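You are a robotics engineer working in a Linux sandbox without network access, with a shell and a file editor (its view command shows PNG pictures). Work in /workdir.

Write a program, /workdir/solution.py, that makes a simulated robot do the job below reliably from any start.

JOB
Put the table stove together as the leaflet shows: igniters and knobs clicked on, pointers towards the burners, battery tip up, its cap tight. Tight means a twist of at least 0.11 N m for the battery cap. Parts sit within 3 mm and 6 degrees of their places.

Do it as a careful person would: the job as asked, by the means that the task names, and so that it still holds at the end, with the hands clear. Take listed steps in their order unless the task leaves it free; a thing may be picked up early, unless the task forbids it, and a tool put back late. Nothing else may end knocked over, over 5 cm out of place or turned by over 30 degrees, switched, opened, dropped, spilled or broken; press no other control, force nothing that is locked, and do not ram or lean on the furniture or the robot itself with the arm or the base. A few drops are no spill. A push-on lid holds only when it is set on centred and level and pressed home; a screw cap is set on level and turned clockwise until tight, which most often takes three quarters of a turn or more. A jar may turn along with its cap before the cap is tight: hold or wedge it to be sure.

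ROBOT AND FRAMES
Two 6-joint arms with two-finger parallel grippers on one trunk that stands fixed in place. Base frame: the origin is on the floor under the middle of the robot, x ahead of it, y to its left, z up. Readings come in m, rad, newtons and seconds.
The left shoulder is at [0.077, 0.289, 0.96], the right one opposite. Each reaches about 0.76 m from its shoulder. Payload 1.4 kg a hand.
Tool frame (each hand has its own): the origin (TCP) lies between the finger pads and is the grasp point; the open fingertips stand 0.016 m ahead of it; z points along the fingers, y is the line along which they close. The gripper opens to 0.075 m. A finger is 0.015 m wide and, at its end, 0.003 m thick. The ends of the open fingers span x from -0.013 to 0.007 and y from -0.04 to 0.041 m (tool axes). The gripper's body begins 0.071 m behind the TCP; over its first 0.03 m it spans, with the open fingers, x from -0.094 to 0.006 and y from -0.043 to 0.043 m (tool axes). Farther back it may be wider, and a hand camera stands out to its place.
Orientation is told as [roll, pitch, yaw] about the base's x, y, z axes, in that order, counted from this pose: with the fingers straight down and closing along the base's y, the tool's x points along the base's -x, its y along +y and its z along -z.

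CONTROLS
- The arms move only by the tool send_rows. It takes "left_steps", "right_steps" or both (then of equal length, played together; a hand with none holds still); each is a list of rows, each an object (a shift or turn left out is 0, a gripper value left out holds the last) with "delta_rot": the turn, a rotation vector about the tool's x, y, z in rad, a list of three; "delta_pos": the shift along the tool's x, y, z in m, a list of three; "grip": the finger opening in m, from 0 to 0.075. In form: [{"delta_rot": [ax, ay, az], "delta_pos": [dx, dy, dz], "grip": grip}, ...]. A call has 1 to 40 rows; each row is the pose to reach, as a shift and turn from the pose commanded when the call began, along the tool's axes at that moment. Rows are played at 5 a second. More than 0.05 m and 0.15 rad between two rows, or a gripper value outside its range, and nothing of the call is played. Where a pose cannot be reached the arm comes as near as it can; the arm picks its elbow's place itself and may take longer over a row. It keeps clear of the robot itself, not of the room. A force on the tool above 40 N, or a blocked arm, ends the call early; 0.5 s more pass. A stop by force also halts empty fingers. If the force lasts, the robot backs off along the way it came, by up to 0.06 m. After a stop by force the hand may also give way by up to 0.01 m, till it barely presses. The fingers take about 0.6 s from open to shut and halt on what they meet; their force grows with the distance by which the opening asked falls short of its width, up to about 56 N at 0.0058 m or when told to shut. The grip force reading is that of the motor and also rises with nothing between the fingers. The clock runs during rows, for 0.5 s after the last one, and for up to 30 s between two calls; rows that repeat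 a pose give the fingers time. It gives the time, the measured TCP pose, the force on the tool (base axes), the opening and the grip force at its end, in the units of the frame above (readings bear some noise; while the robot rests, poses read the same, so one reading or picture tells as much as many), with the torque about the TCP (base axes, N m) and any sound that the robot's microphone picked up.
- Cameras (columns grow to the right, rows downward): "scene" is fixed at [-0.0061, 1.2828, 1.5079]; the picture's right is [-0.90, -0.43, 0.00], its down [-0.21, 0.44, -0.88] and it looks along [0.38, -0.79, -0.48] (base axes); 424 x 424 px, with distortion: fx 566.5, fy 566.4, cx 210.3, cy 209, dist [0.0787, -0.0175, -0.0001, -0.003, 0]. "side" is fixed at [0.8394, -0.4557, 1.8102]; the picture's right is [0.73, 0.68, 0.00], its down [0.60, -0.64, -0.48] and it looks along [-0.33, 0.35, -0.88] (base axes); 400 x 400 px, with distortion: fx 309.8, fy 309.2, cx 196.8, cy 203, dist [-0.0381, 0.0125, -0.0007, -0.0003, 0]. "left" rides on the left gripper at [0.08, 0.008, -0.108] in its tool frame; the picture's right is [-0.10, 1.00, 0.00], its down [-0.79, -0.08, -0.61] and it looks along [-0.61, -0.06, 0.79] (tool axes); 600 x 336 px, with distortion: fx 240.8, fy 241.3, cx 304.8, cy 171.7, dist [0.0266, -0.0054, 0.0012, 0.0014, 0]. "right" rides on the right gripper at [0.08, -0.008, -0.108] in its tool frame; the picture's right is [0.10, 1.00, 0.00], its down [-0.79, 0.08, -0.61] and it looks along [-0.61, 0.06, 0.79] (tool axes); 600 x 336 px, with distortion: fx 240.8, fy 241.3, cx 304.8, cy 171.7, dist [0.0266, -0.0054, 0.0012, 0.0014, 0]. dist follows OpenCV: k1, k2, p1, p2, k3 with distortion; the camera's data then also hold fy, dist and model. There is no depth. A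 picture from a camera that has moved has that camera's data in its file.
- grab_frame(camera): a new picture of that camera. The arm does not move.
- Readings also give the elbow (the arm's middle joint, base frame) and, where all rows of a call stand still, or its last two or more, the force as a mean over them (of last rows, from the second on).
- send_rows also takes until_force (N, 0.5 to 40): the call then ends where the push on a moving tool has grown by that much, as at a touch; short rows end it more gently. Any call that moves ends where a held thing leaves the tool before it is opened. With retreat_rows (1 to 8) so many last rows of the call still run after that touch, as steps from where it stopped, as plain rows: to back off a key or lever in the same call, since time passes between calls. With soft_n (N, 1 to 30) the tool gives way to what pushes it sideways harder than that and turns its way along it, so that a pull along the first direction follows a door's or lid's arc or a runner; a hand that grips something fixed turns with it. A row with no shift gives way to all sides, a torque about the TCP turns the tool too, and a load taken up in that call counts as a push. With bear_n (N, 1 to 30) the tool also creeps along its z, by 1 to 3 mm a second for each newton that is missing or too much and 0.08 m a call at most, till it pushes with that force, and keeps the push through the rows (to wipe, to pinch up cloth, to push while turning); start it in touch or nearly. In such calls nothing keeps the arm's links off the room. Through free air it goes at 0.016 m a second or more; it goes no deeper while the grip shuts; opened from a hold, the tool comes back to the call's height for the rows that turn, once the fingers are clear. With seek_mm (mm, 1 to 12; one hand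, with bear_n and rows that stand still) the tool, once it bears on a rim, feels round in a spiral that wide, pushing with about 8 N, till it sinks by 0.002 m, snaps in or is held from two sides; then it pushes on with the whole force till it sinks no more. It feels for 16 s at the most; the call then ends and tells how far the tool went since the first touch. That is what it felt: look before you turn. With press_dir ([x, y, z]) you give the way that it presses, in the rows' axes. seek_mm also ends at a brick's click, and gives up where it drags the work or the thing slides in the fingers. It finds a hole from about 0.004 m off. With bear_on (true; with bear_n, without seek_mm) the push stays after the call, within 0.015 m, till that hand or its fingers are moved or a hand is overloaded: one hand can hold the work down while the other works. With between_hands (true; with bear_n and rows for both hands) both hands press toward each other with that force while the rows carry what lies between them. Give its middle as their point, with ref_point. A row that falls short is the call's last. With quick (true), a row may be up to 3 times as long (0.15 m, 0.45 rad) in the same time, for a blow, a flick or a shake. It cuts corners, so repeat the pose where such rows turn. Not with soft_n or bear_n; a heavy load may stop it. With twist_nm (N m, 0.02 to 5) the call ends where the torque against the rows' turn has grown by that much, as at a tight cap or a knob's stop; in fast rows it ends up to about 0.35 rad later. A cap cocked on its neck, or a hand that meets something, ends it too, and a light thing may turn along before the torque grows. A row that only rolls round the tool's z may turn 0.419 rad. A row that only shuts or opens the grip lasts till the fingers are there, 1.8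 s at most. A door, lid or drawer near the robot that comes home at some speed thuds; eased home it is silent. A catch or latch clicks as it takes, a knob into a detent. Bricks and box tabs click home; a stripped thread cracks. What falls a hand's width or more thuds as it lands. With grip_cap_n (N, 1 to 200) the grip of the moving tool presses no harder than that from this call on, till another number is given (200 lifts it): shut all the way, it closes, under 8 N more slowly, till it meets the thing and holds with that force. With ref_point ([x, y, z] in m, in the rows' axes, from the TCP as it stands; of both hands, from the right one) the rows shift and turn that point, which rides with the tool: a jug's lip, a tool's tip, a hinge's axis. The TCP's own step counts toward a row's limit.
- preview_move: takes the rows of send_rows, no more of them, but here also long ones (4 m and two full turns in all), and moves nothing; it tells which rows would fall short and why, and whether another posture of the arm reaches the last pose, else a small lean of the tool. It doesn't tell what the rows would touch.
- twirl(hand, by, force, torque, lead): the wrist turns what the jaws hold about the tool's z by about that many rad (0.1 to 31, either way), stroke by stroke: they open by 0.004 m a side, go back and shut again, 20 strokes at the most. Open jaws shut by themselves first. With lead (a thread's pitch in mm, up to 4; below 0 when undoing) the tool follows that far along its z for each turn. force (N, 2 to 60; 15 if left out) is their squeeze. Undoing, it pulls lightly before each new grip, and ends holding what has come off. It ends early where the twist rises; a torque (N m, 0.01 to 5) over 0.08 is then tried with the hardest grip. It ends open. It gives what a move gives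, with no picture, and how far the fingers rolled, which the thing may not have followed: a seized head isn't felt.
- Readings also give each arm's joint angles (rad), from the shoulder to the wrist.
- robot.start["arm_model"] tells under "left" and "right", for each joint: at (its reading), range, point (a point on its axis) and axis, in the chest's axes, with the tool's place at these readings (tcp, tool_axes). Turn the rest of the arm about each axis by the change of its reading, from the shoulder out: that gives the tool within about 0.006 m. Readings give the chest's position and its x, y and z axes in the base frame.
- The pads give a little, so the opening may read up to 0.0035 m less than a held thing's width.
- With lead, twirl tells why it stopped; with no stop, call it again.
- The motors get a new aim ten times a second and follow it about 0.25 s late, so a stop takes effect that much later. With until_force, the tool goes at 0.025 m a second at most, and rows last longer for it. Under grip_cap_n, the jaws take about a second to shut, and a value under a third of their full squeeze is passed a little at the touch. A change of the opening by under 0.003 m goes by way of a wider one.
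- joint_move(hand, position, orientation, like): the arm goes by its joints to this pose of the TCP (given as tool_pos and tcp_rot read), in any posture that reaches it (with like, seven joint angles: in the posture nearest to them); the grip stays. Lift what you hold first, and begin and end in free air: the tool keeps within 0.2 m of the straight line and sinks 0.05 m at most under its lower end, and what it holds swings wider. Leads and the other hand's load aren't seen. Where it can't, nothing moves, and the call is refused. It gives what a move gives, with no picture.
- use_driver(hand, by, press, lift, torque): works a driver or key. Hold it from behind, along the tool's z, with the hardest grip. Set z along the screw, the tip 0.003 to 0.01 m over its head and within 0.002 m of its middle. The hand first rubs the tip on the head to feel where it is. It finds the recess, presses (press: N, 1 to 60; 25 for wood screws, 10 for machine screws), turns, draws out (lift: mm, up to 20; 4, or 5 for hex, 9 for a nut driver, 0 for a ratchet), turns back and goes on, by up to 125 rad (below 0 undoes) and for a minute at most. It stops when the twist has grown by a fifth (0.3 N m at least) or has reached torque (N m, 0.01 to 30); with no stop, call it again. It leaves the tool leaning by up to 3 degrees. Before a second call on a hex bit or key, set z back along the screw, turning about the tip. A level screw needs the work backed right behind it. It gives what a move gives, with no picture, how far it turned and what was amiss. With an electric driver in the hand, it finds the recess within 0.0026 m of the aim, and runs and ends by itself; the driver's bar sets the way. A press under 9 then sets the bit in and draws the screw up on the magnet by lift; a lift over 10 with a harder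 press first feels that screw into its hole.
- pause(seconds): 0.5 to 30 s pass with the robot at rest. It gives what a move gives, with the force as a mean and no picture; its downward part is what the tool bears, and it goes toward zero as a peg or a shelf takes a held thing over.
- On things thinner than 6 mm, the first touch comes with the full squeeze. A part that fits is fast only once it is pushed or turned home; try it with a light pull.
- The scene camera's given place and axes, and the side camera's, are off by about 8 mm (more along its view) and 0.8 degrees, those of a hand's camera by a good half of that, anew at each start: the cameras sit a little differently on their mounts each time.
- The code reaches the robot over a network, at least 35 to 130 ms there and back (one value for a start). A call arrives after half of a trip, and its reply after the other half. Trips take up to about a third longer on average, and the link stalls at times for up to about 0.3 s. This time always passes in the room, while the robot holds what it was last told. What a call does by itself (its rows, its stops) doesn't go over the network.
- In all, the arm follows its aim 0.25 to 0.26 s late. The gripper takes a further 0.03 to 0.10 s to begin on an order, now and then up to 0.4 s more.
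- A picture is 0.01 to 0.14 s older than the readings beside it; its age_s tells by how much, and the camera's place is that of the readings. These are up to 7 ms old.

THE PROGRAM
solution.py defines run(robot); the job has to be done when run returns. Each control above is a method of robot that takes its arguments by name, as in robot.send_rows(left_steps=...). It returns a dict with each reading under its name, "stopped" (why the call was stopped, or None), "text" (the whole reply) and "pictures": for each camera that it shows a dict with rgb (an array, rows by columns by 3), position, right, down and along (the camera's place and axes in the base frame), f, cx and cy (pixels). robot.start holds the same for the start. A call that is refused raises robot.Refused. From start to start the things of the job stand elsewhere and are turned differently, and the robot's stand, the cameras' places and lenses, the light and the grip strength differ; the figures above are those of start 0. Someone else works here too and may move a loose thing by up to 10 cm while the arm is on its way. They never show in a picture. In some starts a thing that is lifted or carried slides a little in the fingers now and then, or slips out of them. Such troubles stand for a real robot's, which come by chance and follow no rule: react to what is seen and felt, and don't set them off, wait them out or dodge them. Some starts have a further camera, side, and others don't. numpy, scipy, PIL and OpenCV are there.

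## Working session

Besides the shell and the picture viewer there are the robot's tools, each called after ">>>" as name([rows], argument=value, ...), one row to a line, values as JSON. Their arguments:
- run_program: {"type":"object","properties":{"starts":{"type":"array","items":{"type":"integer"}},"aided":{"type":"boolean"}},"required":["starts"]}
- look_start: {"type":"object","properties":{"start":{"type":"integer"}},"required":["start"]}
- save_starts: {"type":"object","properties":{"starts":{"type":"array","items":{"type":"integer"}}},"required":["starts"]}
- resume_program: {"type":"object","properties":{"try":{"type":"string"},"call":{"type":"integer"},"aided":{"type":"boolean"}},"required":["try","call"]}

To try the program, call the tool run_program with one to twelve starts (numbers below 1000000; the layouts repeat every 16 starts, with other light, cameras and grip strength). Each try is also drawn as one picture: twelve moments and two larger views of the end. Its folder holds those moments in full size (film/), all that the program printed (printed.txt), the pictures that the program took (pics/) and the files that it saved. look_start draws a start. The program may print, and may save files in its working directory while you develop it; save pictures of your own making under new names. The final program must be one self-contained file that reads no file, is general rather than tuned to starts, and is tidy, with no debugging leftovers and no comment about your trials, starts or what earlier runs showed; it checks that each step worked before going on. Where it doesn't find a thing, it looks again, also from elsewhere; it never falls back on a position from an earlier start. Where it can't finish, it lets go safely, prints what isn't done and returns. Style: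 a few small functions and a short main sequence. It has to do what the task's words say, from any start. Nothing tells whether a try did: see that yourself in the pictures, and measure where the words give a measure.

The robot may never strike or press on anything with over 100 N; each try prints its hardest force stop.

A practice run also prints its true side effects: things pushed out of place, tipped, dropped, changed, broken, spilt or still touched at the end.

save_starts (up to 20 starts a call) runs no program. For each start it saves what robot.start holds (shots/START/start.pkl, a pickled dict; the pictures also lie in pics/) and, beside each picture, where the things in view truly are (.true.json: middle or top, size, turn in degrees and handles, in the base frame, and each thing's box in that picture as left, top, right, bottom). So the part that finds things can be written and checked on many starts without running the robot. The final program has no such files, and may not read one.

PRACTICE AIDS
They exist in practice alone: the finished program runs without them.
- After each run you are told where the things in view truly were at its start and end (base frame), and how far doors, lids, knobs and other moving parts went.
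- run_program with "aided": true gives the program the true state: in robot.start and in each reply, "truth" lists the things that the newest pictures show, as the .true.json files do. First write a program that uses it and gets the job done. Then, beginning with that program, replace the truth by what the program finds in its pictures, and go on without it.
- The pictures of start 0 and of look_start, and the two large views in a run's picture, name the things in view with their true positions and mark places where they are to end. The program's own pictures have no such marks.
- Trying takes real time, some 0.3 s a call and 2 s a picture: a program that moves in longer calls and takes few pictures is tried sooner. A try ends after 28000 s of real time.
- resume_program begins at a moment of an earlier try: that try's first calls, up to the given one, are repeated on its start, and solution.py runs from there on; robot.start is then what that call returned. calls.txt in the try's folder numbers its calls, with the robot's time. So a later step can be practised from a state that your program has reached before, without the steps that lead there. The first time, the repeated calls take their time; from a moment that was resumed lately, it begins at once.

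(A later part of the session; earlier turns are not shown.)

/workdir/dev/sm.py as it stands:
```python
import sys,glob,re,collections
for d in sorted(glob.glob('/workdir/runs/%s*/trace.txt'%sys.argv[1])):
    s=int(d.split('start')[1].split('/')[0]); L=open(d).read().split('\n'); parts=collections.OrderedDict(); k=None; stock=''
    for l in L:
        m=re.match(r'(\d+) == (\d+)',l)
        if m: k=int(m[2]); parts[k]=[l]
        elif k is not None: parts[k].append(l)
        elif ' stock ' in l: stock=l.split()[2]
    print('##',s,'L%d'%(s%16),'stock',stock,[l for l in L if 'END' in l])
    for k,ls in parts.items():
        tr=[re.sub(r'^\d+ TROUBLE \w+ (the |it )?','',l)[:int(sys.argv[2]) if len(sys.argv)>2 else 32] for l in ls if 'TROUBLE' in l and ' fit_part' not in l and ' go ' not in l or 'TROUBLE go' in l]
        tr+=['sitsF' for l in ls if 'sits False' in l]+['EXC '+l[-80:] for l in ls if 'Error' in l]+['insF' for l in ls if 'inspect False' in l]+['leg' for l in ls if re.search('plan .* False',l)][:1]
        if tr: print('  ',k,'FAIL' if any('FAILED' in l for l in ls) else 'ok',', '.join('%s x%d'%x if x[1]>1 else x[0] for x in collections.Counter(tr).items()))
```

```bash
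cd /workdir && python dev/sm.py 025 2>&1 | head -150
```

```text
## 1138 L2 stock 18 ['882 END cpu 397']
   3 ok has been moved x2, insF, leg
## 1139 L3 stock 18 ['762 END cpu 227']
## 1140 L4 stock 18 ['1087 END cpu 388']
   7 ok grasp missed it
   16 FAIL has been moved x4, insF, leg
## 1141 L5 stock 18 ['1181 END cpu 395']
   2 ok insF, leg
   3 ok insF, leg
   4 ok arm was stopped: stopped in row  x2
## 1145 L9 stock 17 ['554 END cpu 1021']
   3 FAIL has been moved x12, insF x5, leg
## 1146 L10 stock 18 ['1177 END cpu 512']
   3 ok leg
   15 ok leg
   16 ok grasp missed it, insF, leg
## 1147 L11 stock 18 ['1007 END cpu 290']
   2 ok leg
   3 ok has been moved x2, insF, leg
   8 ok has been moved x2
   14 ok leg
   15 ok leg
   18 FAIL is out of reach x2
```

```bash
cd /workdir && cat src/80_work.py src/90_main.py
```

```text
# ---------------------------------------------------------------- the work

PARKED = np.array([-0.78, 0.05, 1.65, 1.4, 1.57, 0])
STEADY, PINCH = spread(0.4, 0.15), np.array([0, 0, 0.01])
TRIES, TWIST, EASY_REACH = 12, 0.25, 0.595


def pointer_of(view, knob):
    """By how much the knob's white line is turned from the x axis of its pose."""
    def seen(frames, along, across):
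        points = carry(knob.pose @ frames, lattice(along, across, (22, 22, 1)))
        return cv2.remap(view.rgb.mean(-1, dtype=np.float32), view.pixel(points).astype(np.float32), None, cv2.INTER_CUBIC)

    frames = np.vstack([lifted(turns(UP, np.arange(120) * 3 * DEG), up * MM) for up in np.linspace(-1.6, 1.6, 9)])
    line = seen(frames, (4.8, 13.8, 9), (-0.5, 0.5, 2))
    around = np.hstack([seen(frames, (4.8, 12.3, 6), (-2.8, 2.8, 2)), seen(frames, (1.5, 2.8, 3), (-0.5, 0.5, 2))])
    best, along, across = frames[np.argmax(line.mean(1) - 0.3 * line.std(1) - around.mean(1))], (5.5, 13, 8), (-3, 3, 25)
    patch = seen(best[None], along, across).reshape(25, 8)
    weights = (patch - 0.6 * np.percentile(patch, 20) - 0.4 * patch.max(0)).clip(1e-6)
    middles = np.linspace(*across) @ weights / weights.sum(0)
    return wrapped(yaw_of(best) + np.polyfit(np.r_[0, np.linspace(*along)], np.r_[0, middles], 1, w=np.r_[0.2, np.ones(8)])[0])


def squared_up(part):
    """Levels a part that stands flat; turns a round part that leans about its own axis till its y axis is level."""
    if tilt_of(part.pose) < 4 * DEG:
        part.pose = pose(part.middle, UP * yaw_of(part.pose)) @ pose(-UP * part.shape.top / 2)
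    elif not part.kind.folds:
        part.pose = part.pose @ pose(turn=UP * np.arctan2(part.pose[2, 1], part.pose[2, 0]))


class Work:
    """What the robot knows of the table, and the steps that it takes on it."""

    def __init__(self, robot):
        self.arms = [Arm(robot, side) for side in ("left", "right")]
        self.stove, self.origin, self.stand, self.mat = None, None, None, None
        self.loose, self.fitted, self.ruled_out, self.searches = [], [], [], 0
        self.furniture = [placed(Shape(bars=[((170, -900, 700), (900, 900, 815))]))]
        self.rng = np.random.default_rng(0)

    def parts(self, but=None):
        return [part for part in self.fitted + self.loose if part is not but]

    def things(self, but=None):
        return [self.stove] * bool(self.stove) + self.parts(but) + self.furniture

    def hiding(self, but=None):
        return [*self.things(but), BODY]

    def possible(self, kind, place):
        """Whether the place is on the stove or the free part of the table, and not one at which this kind was looked for in vain."""
        x, y, _ = carry(inverse(self.mat.pose), place)
        over_stove = all(abs(carry(inverse(self.stove.pose), place)[:2]) < STOVE.box[1, :2])
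        on_label = kind is IGNITER and abs(x + 0.17) < 0.025 and abs(y - 0.453) < 0.078
        return (-0.25 < x < (0.2 if abs(y) > 0.41 else 0.225) and abs(y) < 0.66 and over_stove == (place[2] > PLATE_Z)
                and not on_label and not any(k is kind and norm(place - at) < 0.02 for k, at in self.ruled_out))

    def park(self, arm):
        if norm(arm.q - PARKED) > 0.3:
            arm.follow(route(arm, PARKED, self.things()))

    def go(self, arm, q, grip=None, load=None):
        if q is None:
            raise Trouble("it is out of reach")
        for other in self.arms:
            if other is not arm:
                self.park(other)
        insist_on(arm.follow(route(arm, q, self.things(load), load), grip, stride=0.025 if load else 0.04))
        if norm((arm.tool - arm.tool_at(q))[:3, 3]) > 0.05:
            raise Trouble("the arm did not get there")

    def look(self, arm, load=None):
        """A view from the arm's camera; what it shows of the stove, and of parts on it that are not too near, corrects the arm's pose."""
        view, pivot = arm.look(), arm.tool[:3, 3]
        if load:
            load.pose = arm.tool @ load.in_hand
        marks = [part for part in self.fitted if part.shape.distance(carry(inverse(part.pose), [view.eye]))[0] > 0.09]
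        match = functools.partial(fit, view, [self.stove, *marks], pivot, others=[part for part in self.parts() if part not in marks])
        found = match(arm.doubt(pivot))
        if found.length > 700 and (found.support < 0.6 or found.surprise > 4):
            wide = match(arm.doubt(pivot) + spread(8, 2), tries=12)
            if wide.support > max(found.support + 0.08, 0.55):
                arm.cov += 0.3 * arm.UNKNOWN
                found = match(arm.doubt(pivot), tries=0, start=wide.step)
        arm.sure = found.support > (0.37 if found.length > 1500 and found.surprise < 3 else 0.45) and found.length > 250 and found.surprise < 6
        if arm.sure:
            arm.correct(found, pivot)
        if load:
            load.pose = arm.tool @ load.in_hand
        return arm.view()

    def views_from(self, stations):
        """A view from each arm and its joint angles, as far as the arms get there."""
        views = []
        for arm, q in stations:
            with contextlib.suppress(Trouble):
                arm.droop = np.zeros(6)
                if norm(q - arm.q) > 0.1:
                    self.go(arm, q, OPEN)
                views.append(self.look(arm))
        return views

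    def views_of(self, arm, place, distance, wishes, but=None):
        options = (vantage(arm, place, distance, self.things(but), *wish) for wish in wishes)
        return self.views_from((arm, q) for q in options if q is not None)

    def glimpses(self, arm, distance, wishes):
        """Views for each place and heading that the arm gets to, with no correction of its pose."""
        for place, heading in wishes:
            try:
                self.go(arm, vantage(arm, np.array([*place, PLATE_Z]), distance, self.things(), heading, -15), OPEN)
            except Trouble:
                continue
            yield arm.look()

    def find_stove(self, arm):
        wishes = ((0.52, 0), 0), ((0.44, -0.08), 0), ((0.6, 0), 0), ((0.52, 0.12), 30), ((0.52, -0.12), -30), ((0.4, 0.05), 0)
        for view in self.glimpses(arm, 0.31, wishes):
            seen = stove_sighting(view)
            if seen is not None:
                self.stove = self.stove or placed(STOVE, pose([*seen[:2, 3], PLATE_Z], UP * yaw_of(seen)))
                pivot = self.stove.pose[:3, 3]
                start = step_between(self.stove.pose, seen, pivot)
                arm.correct(fit(arm.view(), [self.stove], pivot, arm.doubt(pivot), tries=0, start=start), pivot)
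                arm.grey = mat_colour(arm.view(), self.stove)
                return
        raise Trouble("the stove was not found")

    def survey(self):
        """Views of the whole table, from other places each time."""
        places = carry(self.mat.pose, lattice((-240, 240, 19), (-630, 630, 48), (12, 12, 1)))
        places[STOVE.distance(carry(inverse(self.stove.pose), places)) < 0, 2] = PLATE_Z + 0.025
        return self.views_from(covering_views(self.arms, places, self.stove, self.things(), self.rng))

    def take_stock(self):
        for arm in self.arms:
            self.find_stove(arm)
            place = self.stove.pose[:3, 3] + [-0.02, 0.05 * np.sign(arm.chain.foot[1]), 0.012]
            self.views_of(arm, place, 0.22, ((70, -15), (-70, -5), (0, 30)))
        self.mat = placed(MAT, pose([*self.stove.pose[:2, 3], MAT_Z]))
        self.furniture.append(placed(BOARD, self.mat.pose @ pose(-0.03 * AHEAD) @ BOARD_POSE))
        views = self.survey()
        self.mat, self.origin = mat_under(self.stove, views), self.stove.pose[:3, 3]
        self.furniture = [self.mat, placed(TABLE, self.mat.pose), placed(BOARD, self.mat.pose @ BOARD_POSE)]
        self.loose = find_parts([kind for kind in LEAFLET for _ in kind.seats], views, self.hiding(), self.possible)
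        for part in self.loose:
            squared_up(part)

    def spots_for(self, part):
        return free_spots(part, self.stove, self.mat, self.parts(part))

    def plan(self, part, seat):
        return next_leg(self.arms, part, self.stove.pose @ seat, self.things(part), lambda: self.spots_for(part))

    def difficulty(self, part, T):
        return (strain(self.arms, part.kind, T, self.things(part)) + grasps_of(part.kind)[1]).min()

    def nearest_arm(self, place):
        return min(self.arms, key=lambda arm: norm(arm.chain.foot - place))

    def sighting(self, part, views, reach):
        """The pose that the views bear out best: near the one known, or another within reach of it."""
        kind, others, slack = part.kind, self.hiding(part), spread(1, 0.3)
        options = [best_pose([Part(kind, part.pose, part.cov + spread(4, 3), familiar=max(part.familiar, 0.8))], views, others, slack)]
        for level in LEVELS[:1 + (part.middle[2] > PLATE_Z)]:
            options += candidates(kind, views, [likely_places(view, [kind], level, self.possible) for view in views], others, slack, [])
        for found in options:
            found.shift = norm(found.middle - part.middle)
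            found.score -= 0.1 * ramp(found.shift, 0.01, 0.04) + (found.shift > reach)
        return max(options, key=lambda found: found.score)

    def inspect(self, arm, part, reach=0.16):
        """Looks at the part closely, and if need be from farther off, and takes in how it lies now; tells whether it was seen."""
        for distance, wishes, needed in ((0.16, ((-55, 10), (55, 10)), 0.3), (0.25, ((60, -5), (0, -20), (-60, -5)), 0.22)):
            views = self.views_of(arm, part.middle, distance + 0.8 * part.shape.radius, wishes, part)
            best = self.sighting(part, views, reach)
            if best.score > (needed + 0.04 * part.troubles if part.familiar < 1 else 0.22):
                break
        else:
            return False
        part.pose, part.cov, part.score = best.pose, best.cov, best.score
        if part.kind is KNOB:
            part.pose = part.pose @ pose(turn=UP * np.angle(sum(np.exp(1j * pointer_of(view, part)) for view in views)))
            part.shape, part.cov = KNOB_IN_DETAIL, part.cov + spread(0.3, [0.5, 0.5, 4])
            best_pose([part], views, self.hiding(part), spread(1, 0.3))
        part.cov = part.cov + spread(0.7, 0.5)
        squared_up(part)
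        return best.shift < 0.025 or self.inspect(arm, part, 0.025)

    def search(self, kind):
        """Looks all over the table for a further part of this kind; the second time also behind the stove, by drawing it near."""
        self.searches += 1
        if self.searches > 8:
            raise Trouble("it was not found")
        if self.searches == 2 and self.stove.pose[0, 3] > 0.51:
            self.move_stove(self.on_mat((0.47 - self.stove.pose[0, 3]) * AHEAD))
        views = self.survey()
        found = [part for level in LEVELS for part in find_parts([kind], views, self.hiding(), self.possible, level)]
        if found:
            self.loose.append(max(found, key=lambda part: part.score))
            squared_up(self.loose[-1])
        else:
            self.ruled_out = []

    def rule_out(self, part):
        self.loose.remove(part)
        self.ruled_out.append((part.kind, part.middle))

    def find(self, kind, seat):
        """A loose part of this kind, seen from close by."""
        while True:
            parts = [part for part in self.loose if part.kind is kind]
            for part in sorted(parts, key=lambda part: norm(part.middle - carry(self.stove.pose, seat[:3, 3]))):
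                leg = self.plan(part, seat)
                if self.inspect(leg.arm if leg.cost < np.inf else self.nearest_arm(part.middle), part):
                    return part
                self.rule_out(part)
            self.search(kind)

    def recheck(self, arm, part):
        """Looks at the part from where the hand is; it has to be about where it was."""
        view = arm.look()
        found = part.match(view, self.hiding(part), STEADY, 3)
        if found.support > (0.17 if part.kind is IGNITER else 0.25):
            part.take_in(found, STEADY)
        elif found.length > 40 and in_sight(view.eye, part.middle[None], [placed(BODY.shape, pose([0.02, 0, 0.01]))])[0]:
            raise Trouble("it has been moved")
        return found

    def pick(self, arm, part, grasp):
        kind = part.kind
        above = 0.02 + (0.015 if part.lying else part.shape.top - kind.tip)
        self.go(arm, arm.joints_for(lifted(part.pose @ grasp, above)), min(opening_for(kind) + 0.015, OPEN))
        arm.settle(lifted(part.pose @ grasp, above - 0.01), 0.004)
        self.recheck(arm, part)
        for height in (0.003, 0, 0):
            arm.settle(lifted(part.pose @ grasp, height), 0.001 + height, opening_for(kind))
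            self.recheck(arm, part)
            if norm((arm.tool - part.pose @ grasp)[:3, 3]) < 0.002:
                break
        slip = step_between(inverse(grasp), inverse(arm.tool) @ part.pose, PINCH)
        if norm(slip[:3]) > 0.01:
            raise Trouble("the hand did not get to it")
        arm.grip(0)
        part.in_hand = part.taken = nudged(inverse(grasp), slip * [1, 0, 1, 0, 1, 0], PINCH)
        if not self.holds(arm, part):
            part.troubles += 2 * (arm.gap > kind.width)
            arm.grip(opening_for(kind))
        arm.rise(0.03, 0.005)
        if not self.holds(arm, part):
            raise Trouble("the grasp missed it")
        part.familiar = 1

    def holds(self, arm, part):
        return -0.0035 < arm.gap - part.kind.width < (0.0003 if part.kind is IGNITER else 0.002)

    def measure_load(self, arm, part):
        """Looks how the part sits between the fingers: as it was taken, unless it has clearly slid."""
        view, slack = self.look(arm, part), spread(0.2, 0.1)
        if not self.holds(arm, part):
            raise Trouble("it slipped out of the fingers")
        swing = lever(part.middle - carry(arm.tool, PINCH)) @ both_axes(arm.tool)
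        steady, slid = (Part(part.kind, arm.tool @ part.taken, swing @ doubt @ swing.T, part.shape)
                        for doubt in (spread([1.2, 0.4, 1], [1.5, 2, 2.5]), spread([3.2, 0.5, 3.2], [3.5, 6, 4])))
        for guess, tries in ((steady, 2), (slid, 6)):
            guess.found = guess.match(view, [], slack, tries)
            guess.take_in(guess.found, slack)
        best = slid if slid.found.support > max(steady.found.support + 0.13, 0.5) else steady
        if best.found.support > 0.25:
            part.pose, part.in_hand = best.pose, inverse(arm.tool) @ best.pose
        if best is slid:
            part.taken = part.in_hand
        return best.found

    def line_up(self, arm, part, target, height):
        """Brings the held part to that height over the target."""
        for more in (0.012, 0, 0, 0, 0):
            self.measure_load(arm, part)
            off = step_between(lifted(target, height), part.pose, target[:3, 3] + UP * height)
            if norm(off[:2]) < 0.0015 and abs(off[2]) < 0.003 and norm(off[3:5]) < 2 * DEG and abs(off[5]) < 1.5 * DEG:
                break
            arm.settle(lifted(target, height + more) @ inverse(part.in_hand), 0.001 + more / 4)

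    def push_home(self, arm, part, seat):
        """Feels the part into its seat and presses it on if it is one that clicks; tells whether it went in."""
        kind, arm.sounds = part.kind, ""
        arm.approach(lifted(seat, max(kind.sink - 0.003, -0.001)) @ inverse(part.in_hand))
        for feeling, play in (({"bear_n": 3}, 0.003), ({"bear_n": 8, "seek_mm": 5}, 0.006)):
            arm.send([arm.aim] * (5 + int(kind.sink / 0.003)), press_dir=arm.downwards(), **feeling)
            self.measure_load(arm, part)
            off = (part.pose - seat)[:3, 3]
            if "snap" in arm.sounds or off[2] < max(0.0035, 0.4 * kind.sink, kind.sink - 0.02) and norm(off[:2]) < play + kind.drop:
                if kind.clicks:
                    self.click(arm)
                return True
            if norm(off[:2]) > 0.006:
                break
        return False

    def click(self, arm):
        """Presses down, harder each time, till the part is heard to snap on."""
        q = arm.q
        for force in (8, 13, 19, 25):
            if "snap" in arm.sounds or arm.push(q, -force * UP):
                break
        if arm.aim is not arm.reading:
            arm.relax()

    def place(self, arm, part, target, seated):
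        height = part.kind.sink * seated + 0.005
        self.go(arm, arm.joints_for(lifted(target, height + 0.022) @ inverse(part.in_hand)), load=part)
        for _ in range(4):
            self.line_up(arm, part, target, height)
            if not seated:
                arm.approach(lifted(target, -0.001) @ inverse(part.in_hand))
            if not seated or self.push_home(arm, part, target):
                return
            arm.rise(target[2, 3] + height + 0.01 - part.pose[2, 3])
        raise Trouble("it did not go home")

    def let_go(self, arm, part):
        """Opens the hand, with no push or pull left in the arm, and lifts it clear."""
        part.pose, part.cov = arm.tool @ part.in_hand, spread(2, 3)
        arm.send([arm.reading], opening_for(part.kind))
        arm.rise(0.04)

    def sits(self, arm, part, seat):
        """Whether the part was heard to snap on and stayed so, or else one of a few views shows it in its seat."""
        if part.kind.clicks:
            return "snap" in arm.sounds and "pop" not in arm.sounds
        middle = carry(seat, UP * part.shape.top / 2)
        further = (view for wish in ((0, -15), (60, 0), (-60, 0)) for view in self.views_of(arm, carry(seat, UP * part.shape.top), 0.18, [wish]))
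        for view in itertools.chain([self.look(arm)], further):
            seen = Part(part.kind, seat, spread([2, 2, 1], [2, 2, 3]))
            found = seen.match(view, self.hiding(part), STEADY, 3)
            seen.take_in(found, STEADY)
            if found.support > 0.3 and max(norm(seen.middle - middle), 0.035 * tilt_of(seen.pose)) < part.kind.play:
                return True
        return False

    def set_aside(self, arm, part, origin):
        rest = rest_for(arm, part, self.things(part), self.spots_for(part))
        with contextlib.suppress(Trouble):
            self.place(arm, part, origin if rest is None else rest, False)

    def carry_over(self, part, leg):
        """Takes the part one leg of its way; if it can't be placed there, it is set aside."""
        if leg.cost == np.inf:
            raise Trouble("no grasp brings it to its place")
        arm, origin = leg.arm, part.pose
        arm.droop = np.zeros(6)
        arm.failed.append(origin @ leg.grasp)
        try:
            self.pick(arm, part, leg.grasp)
            arm.failed[-1] = leg.target @ leg.grasp
            self.place(arm, part, leg.target, leg.last)
        except Trouble:
            if self.holds(arm, part):
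                self.set_aside(arm, part, origin)
            raise
        finally:
            arm.droop = np.zeros(6)
            if self.holds(arm, part):
                self.let_go(arm, part)

    def shift(self, motion):
        """Takes the stove, and all that is on it, to have moved so."""
        for thing in [self.stove, *self.fitted, *(part for part in self.loose if part.middle[2] > PLATE_Z)]:
            thing.pose = motion @ thing.pose

    @contextlib.contextmanager
    def supposing(self, by):
        self.shift(pose(by))
        try:
            yield
        finally:
            self.shift(pose(-by))

    def room_left(self, by, part, T):
        """How far the stove, slid by that much, would keep from the part at the pose T."""
        return min(STOVE.distance(carry(inverse(pose(share * by) @ self.stove.pose) @ T, part.shape.points)).min() for share in (0.5, 1))

    def in_the_way(self, by):
        return [part for part in self.loose if part.middle[2] < PLATE_Z
                and self.room_left(by, part, part.pose) < min(self.room_left(0 * by, part, part.pose), 0.008)]

    def clear_the_way(self, by):
        """Sets aside the parts that the stove would run into."""
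        for _ in range(TRIES):
            part = next(iter(self.in_the_way(by)), None)
            if part is None:
                return
            if not self.inspect(self.nearest_arm(part.middle), part):
                self.loose.remove(part)
                continue
            spot = min(self.spots_for(part), key=lambda T: self.difficulty(part, T) - 200 * min(self.room_left(by, part, T), 0.06))
            leg = next_leg(self.arms, part, spot, self.things(part), list)
            leg.last = False
            with contextlib.suppress(Trouble):
                self.carry_over(part, leg)
        raise Trouble("parts lie in the stove's way")

    def drag_stove(self, by):
        """Grips the battery tube, or the cap on it, and slides the stove over the mat. Fingers that point along the way give least."""
        cap = next((part for part in self.fitted if part.kind is BATTERY_CAP), None)
        handle, grasps = self.stove.pose @ pose([KNOB_X * MM, 0, 0.002 if cap else -0.002]), grasps_of(BATTERY_CAP)[0]
        costs = strain(self.arms, BATTERY_CAP, handle, self.things(cap)) - 15 * ((handle @ grasps)[..., :3, 2] @ unit(by)) ** 2
        with self.supposing(by):
            costs += strain(self.arms, BATTERY_CAP, pose(by) @ handle, self.things(cap))
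        if costs.min() == np.inf:
            raise Trouble("no grasp can move the stove")
        side, heading, way = np.unravel_index(np.argmin(costs), costs.shape)
        arm, tool = self.arms[side], handle @ grasps[heading, way]
        self.go(arm, arm.joints_for(lifted(tool, 0.045)), opening_for(BATTERY_CAP))
        for height in (0.025, 0.003, 0):
            self.look(arm)
            arm.settle(lifted(tool, height), 0.002 + height / 8)
        arm.grip(0)
        moved = arm.drag(by)
        self.shift(pose(moved))
        arm.grip(opening_for(BATTERY_CAP))
        arm.rise(0.04)
        if norm(moved) < 0.008:
            arm.failed.append(tool)
        self.refind_stove(arm)

    def refind_stove(self, arm):
        pivot = self.stove.pose[:3, 3]
        for view in self.glimpses(arm, 0.27, [(pivot[:2], heading) for heading in (0, 45, -45)]):
            found = fit(view, [self.stove, *self.fitted], pivot, arm.doubt(pivot) + spread([6, 8, 0], [0, 0, 5]), self.loose, 16)
            if found.support > 0.55:
                self.shift(nudged(np.eye(4), found.step * [1, 1, 0, 0, 0, 1], pivot))
                for other in self.arms:
                    other.cov[6:12, 6:12] += spread([3, 3, 0], [0, 0, 0.4])
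                return
        raise Trouble("the stove was not found again")

    def move_stove(self, by):
        """Slides the stove by that much, or as nearly as three pulls get it."""
        goal, way = self.stove.pose[:3, 3] + by, unit(by)
        for _ in range(3):
            self.clear_the_way(by)
            with contextlib.suppress(Trouble):
                self.drag_stove(by)
            by = goal - self.stove.pose[:3, 3]
            if by @ way < 0.01:
                return

    def on_mat(self, by):
        """As much of the shift as keeps the stove on the mat."""
        edges = carry(inverse(self.mat.pose) @ self.stove.pose, STOVE.box[1] * [[1, 1, 0], [1, -1, 0], [-1, 1, 0], [-1, -1, 0]])
        return by.clip(np.minimum(MAT.box[0] - edges.min(0), 0), np.maximum(MAT.box[1] - edges.max(0), 0))

    def draw_near(self):
        """Draws the stove nearer if its battery tube is too far off for a cap to be turned on it."""
        tube = carry(self.stove.pose, AHEAD * KNOB_X * MM)
        excess = norm((tube - self.nearest_arm(tube).chain.foot) * FLAT) - EASY_REACH
        if excess > 0.015:
            self.move_stove(self.on_mat(-excess * AHEAD))
        self.stand = self.stove.pose[:3, 3]

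    def bring_near(self, place):
        away = place - self.stove.pose[:3, 3]
        if norm(away) > 0.04:
            self.move_stove(away - 0.022 * unit(away))

    def put_back(self):
        self.bring_near(self.origin)
        if norm(self.origin - self.stove.pose[:3, 3]) > 0.045:
            raise Trouble("it would not slide")

    def make_room(self, part):
        """Slides the stove out of the way if that makes the part much easier to take."""
        def cost(by):
            with self.supposing(by):
                return self.difficulty(part, part.pose)

        now = cost(np.zeros(3))
        if now > 14 and part.middle[2] < PLATE_Z:
            shifts = [self.on_mat(size * heading[:3, 0]) for size in (0.035, 0.07, 0.11, 0.15) for heading in HEADINGS[::3]]
            costs = [cost(by) + 130 * norm(by) + 10 * len(self.in_the_way(by)) for by in shifts]
            if min(costs) < now:
                self.move_stove(shifts[np.argmin(costs)])

    def fit_part(self, kind, seat):
        """Brings a part of this kind to the seat, over as many legs and tries as it takes."""
        trouble, self.searches = Trouble("it could not be brought to its place"), 0
        for arm in self.arms:
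            arm.failed = []
        for _ in range(TRIES):
            part = self.find(kind, seat)
            try:
                self.make_room(part)
                leg = self.plan(part, seat)
                self.carry_over(part, leg)
                if leg.last and not self.sits(leg.arm, part, leg.target):
                    raise Trouble("it does not sit right")
            except Trouble as latest:
                trouble, part.troubles = latest, part.troubles + 1
                if part.troubles >= 4 and part.familiar < 1:
                    self.rule_out(part)
                continue
            if leg.last:
                part.pose, part.home = leg.target, True
                self.loose.remove(part)
                self.fitted.append(part)
                return self.bring_near(self.stand)
        raise trouble

    def thread_left(self, arm, cap):
        """Measures how high the cap still stands over the plate."""
        found = fit(self.look(arm), [cap], cap.middle, spread([0.3, 0.3, 2], 1), tries=6)
        if found.support > 0.4:
            cap.pose = lifted(cap.pose, found.step[2])
        return cap.pose[2, 3] - PLATE_Z

    def tighten(self):
        """Turns the battery cap clockwise, stroke by stroke, till it is down and has stopped the hand twice running."""
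        cap, stops = self.fitted[-1], 0
        arm, grasp, angle = stroke_for(self.arms, cap, self.things(cap))
        self.go(arm, arm.joints_for(lifted(cap.pose @ grasp, 0.04)), opening_for(cap.kind))
        for _ in range(int(2.5 * THREAD / PITCH * 2 * np.pi / angle)):
            nearly = self.thread_left(arm, cap) < 0.0017
            tools = cap.pose @ turns(UP, -np.linspace(0, angle, int(angle / (0.06 if nearly else 0.125)) + 2)) @ grasp
            arm.settle(tools[0], 0.001, cap.kind.width + 0.012)
            arm.grip(0)
            stopped = arm.follow(arm.joints_for(tools[1:]), bear_n=4, press_dir=arm.downwards(), twist_nm=TWIST)
            arm.grip(cap.kind.width + 0.012)
            stops = stops + 1 if stopped and nearly else 0
            if stops == 2:
                break
            back = arm.joints_for(tools[::-1])
            arm.follow(back[np.argmin(norm(back - arm.q)):][::-2][::-1])
        arm.rise(0.04)
        if stops < 2:
            raise Trouble("it did not get tight")

    def withdraw(self):
        for arm in self.arms:
            self.park(arm)


def run(robot):
    work = Work(robot)
    steps = [("find the stove and its parts", work.take_stock), ("bring the stove within reach", work.draw_near),
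             *((f"fit the {kind.name}", functools.partial(work.fit_part, kind, seat)) for kind in LEAFLET for seat in kind.seats),
             ("tighten the battery cap", work.tighten), ("put the stove back", work.put_back)]
    for done, (name, step) in enumerate(steps):
        try:
            step()
        except (Trouble, robot.Refused) as trouble:
            print(f"Could not {name}: {trouble}.", "Not done:", ", ".join(name for name, _ in steps[done:]))
            break
    work.withdraw()
```

```bash
cd /workdir && cat dev/run_dev.py; cat dev/tr.sh; ls runs | tail -10; for r in runs/025*; do echo "== $r"; grep -E "drag|refind|FAILED|tighten|thread" $r/trace.txt | cut -c1-200 | tail -14; done
```

```text
import pickle,os,time,json,traceback
def snapshot(w):
    return dict(arms=[{k:v for k,v in vars(a).items() if k!='robot' and k!='chain'} for a in w.arms],stove=w.stove.pose,mat=w.mat.pose,origin=w.origin,stand=w.stand,
        **{g:[{**{k:v for k,v in vars(p).items() if k not in('kind','shape')},'name':p.kind.name,'detail':p.shape is not p.kind.shape} for p in getattr(w,g)] for g in('loose','fitted')})
def restore(robot,s):
    K={k.name:k for k in LEAFLET}; w=Work.__new__(Work); w.arms=[]; w.rng=np.random.default_rng(s["calls"]); w.ruled_out=[]
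    for d in s['arms']:
        a=Arm.__new__(Arm); a.chain=Chain(s['start'],d['side']); vars(a).update(d); a.robot=robot; w.arms.append(a)
    w.stove=SimpleNamespace(shape=STOVE,pose=s['stove']); w.origin=s.get('origin',s['stove'][:3,3]); w.stand=s['stand'] if s.get('stand') is not None else s['stove'][:3,3]; T=s['mat']; w.mat=placed(MAT,T); w.furniture=[w.mat,placed(TABLE,T),placed(BOARD,T@BOARD_POSE)]
    for g in('loose','fitted'):
        setattr(w,g,[])
        for d in s[g]: p=Part(K[d['name']],None,None); vars(p).update(d); p.home=g=='fitted'; p.shape=KNOB_IN_DETAIL if d.get('detail') else p.shape; getattr(w,g).append(p)
    return w
def instrument(robot):
    out=open('trace.txt','w',buffering=1); f=lambda v,k=1e3:' '.join('%.1f'%x for x in np.ravel(v)*k)
    def say(*a): print(robot.calls(),*a,file=out)
    robot.say=say
    def wrap(cls,name,after,before=None):
        if not hasattr(cls,name): return
        g=getattr(cls,name)
        def h(*a,**kw):
            b=before(*a,**kw) if before else None
            try: r=g(*a,**kw)
            except Trouble as e: say('TROUBLE',name,e); raise
            after(r,b,*a,**kw); return r
        setattr(cls,name,h)
    def sent(r,b,arm,aims,grip=None,**o):
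        R=[x for x in robot.log[b:] if x[0]=='send_rows'][-1][2]; went=[v for k,v in R.items() if 'first touch' in k]
        if o or r or R.get('heard'): say('  send',{k:v for k,v in o.items() if k!='press_dir'} or '','t%.0f'%R['time'],'F',f(R[arm.side+'_ft_force'],1),'Mz %.2f'%R[arm.side+'_moment'][2],(r or '')[:100],R.get('heard',''),went and 'went '+f(went))
    wrap(Arm,'send',sent,lambda *a,**k:len(robot.log))
    wrap(Arm,'push',lambda r,b,arm,q,F:say('  push',f(F,1),'F',f(robot.log[-1][2].get(arm.side+'_ft_force',0),1),'moved',f((arm.tool-b)[:3,3]),arm.sounds),lambda arm,q,F:arm.tool_at(q))
    wrap(Arm,'ease',lambda r,b,arm:norm(arm.reading[:3,3]-b)>0.002 and say('  ease',f(arm.reading[:3,3]-b)),lambda arm:arm.reading[:3,3])
    wrap(Arm,'approach',lambda r,b,arm,goal,*a,**k:say('  appr',f(step_between(goal,arm.tool,goal[:3,3])[:3]),'|',f(step_between(goal,arm.tool,goal[:3,3])[3:],1/DEG)))
    wrap(Arm,'correct',lambda r,b,arm,found,p:say('  stove %.2f len %d sur %.1f'%(found.support,found.length,found.surprise),'step',f(found.step[:3])))
    def viewed(r,b,w,arm,load=None): robot.note('look',arm.side,r.camera,arm.tool,arm.gap,arm.grey,[(getattr(getattr(t,'kind',None),'name','stove'),t.pose) for t in w.hiding()],load and load.kind.name)
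    wrap(Work,'look',viewed)
    def matched(n):
        def m(r,b,w,arm,part,*a,**k):
            x=''
            if n=='load':
                S=min((w.stove.pose@s for s in part.kind.seats),key=lambda S:norm(S[:3,3]-part.pose[:3,3])); x='at '+f(part.pose[:3,3]-S[:3,3])+' tilt %.1f gap %.1f'%(tilt_of(part.pose)/DEG,arm.gap*1e3)+(' SLID' if part.taken is not b else '')+('' if arm.sure else ' UNSURE')+(' yaw %.1f'%(wrapped(yaw_of(part.pose)-yaw_of(S),2*np.pi/part.kind.folds)/DEG) if part.kind.folds else '')
            say('  '+n,'%.2f sur %.1f'%(r.support,r.surprise),'step',f(r.step[:3]),x)
            robot.note('look',arm.side,arm.tool@arm.mount,arm.tool,arm.gap,arm.grey,[(part.kind.name,part.pose)],n)
        return m
    wrap(Work,'recheck',matched('recheck')); wrap(Work,'measure_load',matched('load'),lambda w,arm,p:p.taken)
    wrap(Work,'inspect',lambda r,b,w,arm,p,*a:say(' inspect',r,'%.2f'%p.score,'moved',f(p.middle-b),'at',f(p.pose[:3,3]),'tilt %.0f'%(tilt_of(p.pose)/DEG)),lambda w,arm,p,*a:p.middle)
    wrap(Work,'search',lambda r,b,w,k:say(' search',w.searches,[('%.2f '%p.score+f(p.middle)) for p in w.loose if p.kind is k]))
    wrap(Work,'clear_the_way',lambda r,b,w,by:say(' way clear',f(by)))
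    wrap(Work,'pick',lambda r,b,w,arm,p,g:say(' picked',arm.side,'z %.1f pitch %.0f gap %.1f'%(p.pose[2,3]*1e3,np.degrees(np.arctan2(g[2,0],-g[2,2])),arm.gap*1e3)))
    wrap(Arm,'drag',lambda r,b,arm,by:say(' drag',arm.side,f(by),'got',f(r),'gap %.1f'%(arm.gap*1e3),'pitch %.0f'%(np.arccos(-arm.tool[2,2])/DEG)))
    wrap(Work,'refind_stove',lambda r,b,w,arm:say(' refind',f(step_between(b,w.stove.pose,b[:3,3])[:2]),'yaw %.1f'%(wrapped(yaw_of(w.stove.pose)-yaw_of(b))/DEG),'from origin',f(w.stove.pose[:2,3]-w.origin[:2])),lambda w,arm:w.stove.pose)
    for n in('place','find','fit_part','go','tighten','move_stove','drag_stove'): wrap(Work,n,lambda *a,**k:0)
    wrap(Part,'take_in',lambda r,b,p,found,slack:setattr(robot,'last',(p,found)))
    wrap(Work,'sits',lambda r,b,w,arm,p,T:say(' sits',r,*(() if p.kind.clicks else ('%.2f'%robot.last[1].support,f(robot.last[0].pose[:3,3]-T[:3,3]),'tilt %.1f'%(tilt_of(robot.last[0].pose)/DEG),'yaw %.1f'%(wrapped(yaw_of(robot.last[0].pose)-yaw_of(T))/DEG)))))
    wrap(Work,'thread_left',lambda r,b,w,arm,p:say('  thread',f(r),arm.side))
    wrap(Work,'plan',lambda r,b,w,p,T:say('  plan',r.arm.side,'%.1f'%r.cost,r.last))
    wrap(Work,'take_stock',lambda r,b,w:say('stock',len(w.loose),' '.join('%s:%.2f'%(p.kind.name[0]+p.kind.name.split()[-1][:4],p.score) for p in w.loose),'mat',f(w.mat.pose[:2,3])))
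def run(robot):
    cfg=json.load(open('/workdir/dev/cfg.json')); cfg.update(cfg.get(os.getcwd().split('start')[-1],{})); robot=Logged(robot); instrument(robot); exec(open('/workdir/dev/'+cfg['patch']).read() if cfg.get('patch') else '',globals())
    try:
        if cfg.get('resume'):
            s=pickle.load(open('/workdir/runs/%s/cp%02d.pkl'%tuple(cfg['resume']),'rb')); robot.base=s['calls']; robot.log.append(('base',s['calls'],{},0)); w=restore(robot,s); start=s['start']; first=cfg['resume'][1]
        else: w=Work(robot); w.take_stock(); start=robot.start; first=0
        for k,(kind,seat) in enumerate([(kind,seat) for kind in LEAFLET for seat in kind.seats]+[(BATTERY_CAP,None)]):
            if k<first or k not in cfg.get('only',range(99)): continue
            pickle.dump({**snapshot(w),'start':start,'calls':robot.calls()},open('cp%02d.pkl'%k,'wb'))
            if k>=cfg.get('stop',99) or robot.calls()>cfg.get('most',1250): break
            robot.cap=robot.calls()+cfg.get('cap',260); robot.say('==',k,kind.name,'cpu %.0f'%time.process_time())
            try:
                if k==0 or k==min(cfg.get('only',[0])) and not cfg.get('resume'): robot.cap+=100; w.draw_near()
                if k<18: w.fit_part(kind,seat)
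                elif w.fitted[-1].kind is BATTERY_CAP: robot.cap+=150; w.tighten(); w.put_back()
            except Trouble as e: robot.say('FAILED',k,e)
            except Cap: robot.say('FAILED',k,'cap'); robot.cap=1e9; [a.grip(OPEN) for a in w.arms]
            except Exception: robot.say(traceback.format_exc()[-700:])
        robot.cap=1e9; globals().get('experiment',lambda w,r:0)(w,robot); w.withdraw(); robot.say('END cpu %.0f'%time.process_time())
    finally: robot.save()
#!/bin/bash
# RUN K [exclude pattern] [max lines]
sed -n "/== $2 /,/== $(($2+1)) /p" /workdir/runs/$1/trace.txt | grep -v "${3:-  stove\|  appr\|  recheck}" | sed 's/  */ /g' | cut -c1-130 | head -${4:-45}
024_start1125
024_start1130
024_start1131
025_start1138
025_start1139
025_start1140
025_start1141
025_start1145
025_start1146
025_start1147
== runs/025_start1138
265  drag right 35.0 0.0 0.0 got 35.8 0.7 -0.0 gap 22.7 pitch 54
269  refind -0.6 -3.5 yaw -1.7 from origin 35.3 -2.8
799   thread 5.9 left
807   thread 5.6 left
817   thread 4.9 left
827   thread 4.2 left
835   thread 3.4 left
842   thread 2.6 left
849   thread 1.9 left
857   thread 1.0 left
866   thread 0.3 left
873   thread 0.3 left
== runs/025_start1139
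178  refind 1.4 -0.8 yaw -0.2 from origin -9.6 -0.5
192  drag right -25.4 0.5 0.0 got -4.8 0.1 0.0 gap 22.8 pitch 58
196  refind 0.3 0.0 yaw -0.3 from origin -14.1 -0.4
213  drag left -20.9 0.4 0.0 got -12.6 -0.2 -0.0 gap 22.9 pitch 59
217  refind 0.7 0.6 yaw 0.0 from origin -26.0 0.0
694   thread 6.3 right
702   thread 5.9 right
710   thread 5.3 right
717   thread 4.4 right
724   thread 3.6 right
731   thread 3.0 right
738   thread 2.3 right
745   thread 1.4 right
754   thread 0.8 right
== runs/025_start1140
801  drag right 4.7 16.2 0.0 got 1.0 2.2 0.0 gap 22.3 pitch 46
807  refind -1.9 -2.4 yaw 0.1 from origin -5.7 53.7
953  drag left 3.4 -31.8 0.0 got 0.7 -27.1 0.0 gap 22.2 pitch 47
957  refind -1.1 8.4 yaw 2.1 from origin -6.1 35.0
978  drag left 3.8 -13.1 0.0 got 3.4 -10.6 0.0 gap 22.2 pitch 53
981 FAILED 16 cap
1016   thread 6.0 left
1023   thread 5.4 left
1030   thread 4.8 left
1038   thread 4.0 left
1048   thread 3.2 left
1056   thread 2.4 left
1066   thread 1.7 left
1076   thread 1.0 left
== runs/025_start1141
954  drag left 17.4 -16.0 0.0 got 1.7 -1.8 0.0 gap 23.1 pitch 52
958  refind -1.3 1.4 yaw -0.1 from origin -34.7 28.6
1005  drag left 17.8 -14.6 0.0 got 1.6 -1.6 0.0 gap 22.6 pitch 52
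1009  refind -0.8 1.9 yaw -0.1 from origin -33.9 28.9
1032  drag right 16.9 -14.9 0.0 got 1.3 -1.9 0.0 gap 23.0 pitch 52
1036  refind -0.7 4.0 yaw -0.0 from origin -33.3 31.0
1061  drag left 16.4 -17.1 0.0 got 1.9 -1.9 0.0 gap 23.0 pitch 52
1065  refind -1.2 2.6 yaw -0.1 from origin -32.6 31.8
1125  drag left 16.9 -16.4 0.0 got 1.7 -1.3 0.0 gap 22.9 pitch 51
1129  refind -1.2 0.9 yaw -0.0 from origin -32.1 31.4
1150  drag right 16.4 -16.0 0.0 got 1.8 -1.2 0.0 gap 22.7 pitch 52
1154  refind 0.4 1.4 yaw -0.1 from origin -29.9 31.6
1176  drag left 14.1 -16.2 0.0 got 1.3 -1.7 0.0 gap 22.9 pitch 52
1180  refind -0.3 2.1 yaw -0.2 from origin -29.0 32.0
== runs/025_start1145
206  drag right -70.0 0.0 0.0 got -68.2 -2.7 0.0 gap 22.6 pitch 60
210  refind 0.8 -1.7 yaw -0.7 from origin -67.4 -4.3
551 FAILED 3 cap
== runs/025_start1146
861  drag right 18.2 24.7 0.0 got 9.9 15.6 -0.0 gap 22.0 pitch 55
865  refind -3.0 -3.1 yaw 0.4 from origin 21.6 -12.8
882  drag right 11.2 12.3 0.0 got 7.8 11.3 -0.0 gap 22.1 pitch 55
886  refind -0.7 -4.0 yaw -0.0 from origin 28.7 -5.6
1098   thread 6.1 right
1109   thread 5.5 right
1119   thread 5.4 right
1128   thread 4.6 right
1135   thread 3.9 right
1142   thread 3.3 right
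1149   thread 2.5 right
1156   thread 1.8 right
1163   thread 1.2 right
1170   thread 0.6 right
== runs/025_start1147
127  drag right -83.2 -0.0 0.0 got -85.1 -2.5 0.0 gap 23.0 pitch 54
131  refind 2.9 5.9 yaw -3.9 from origin -82.2 3.4
1007 TROUBLE tighten it is out of reach
1007 FAILED 18 it is out of reach
```

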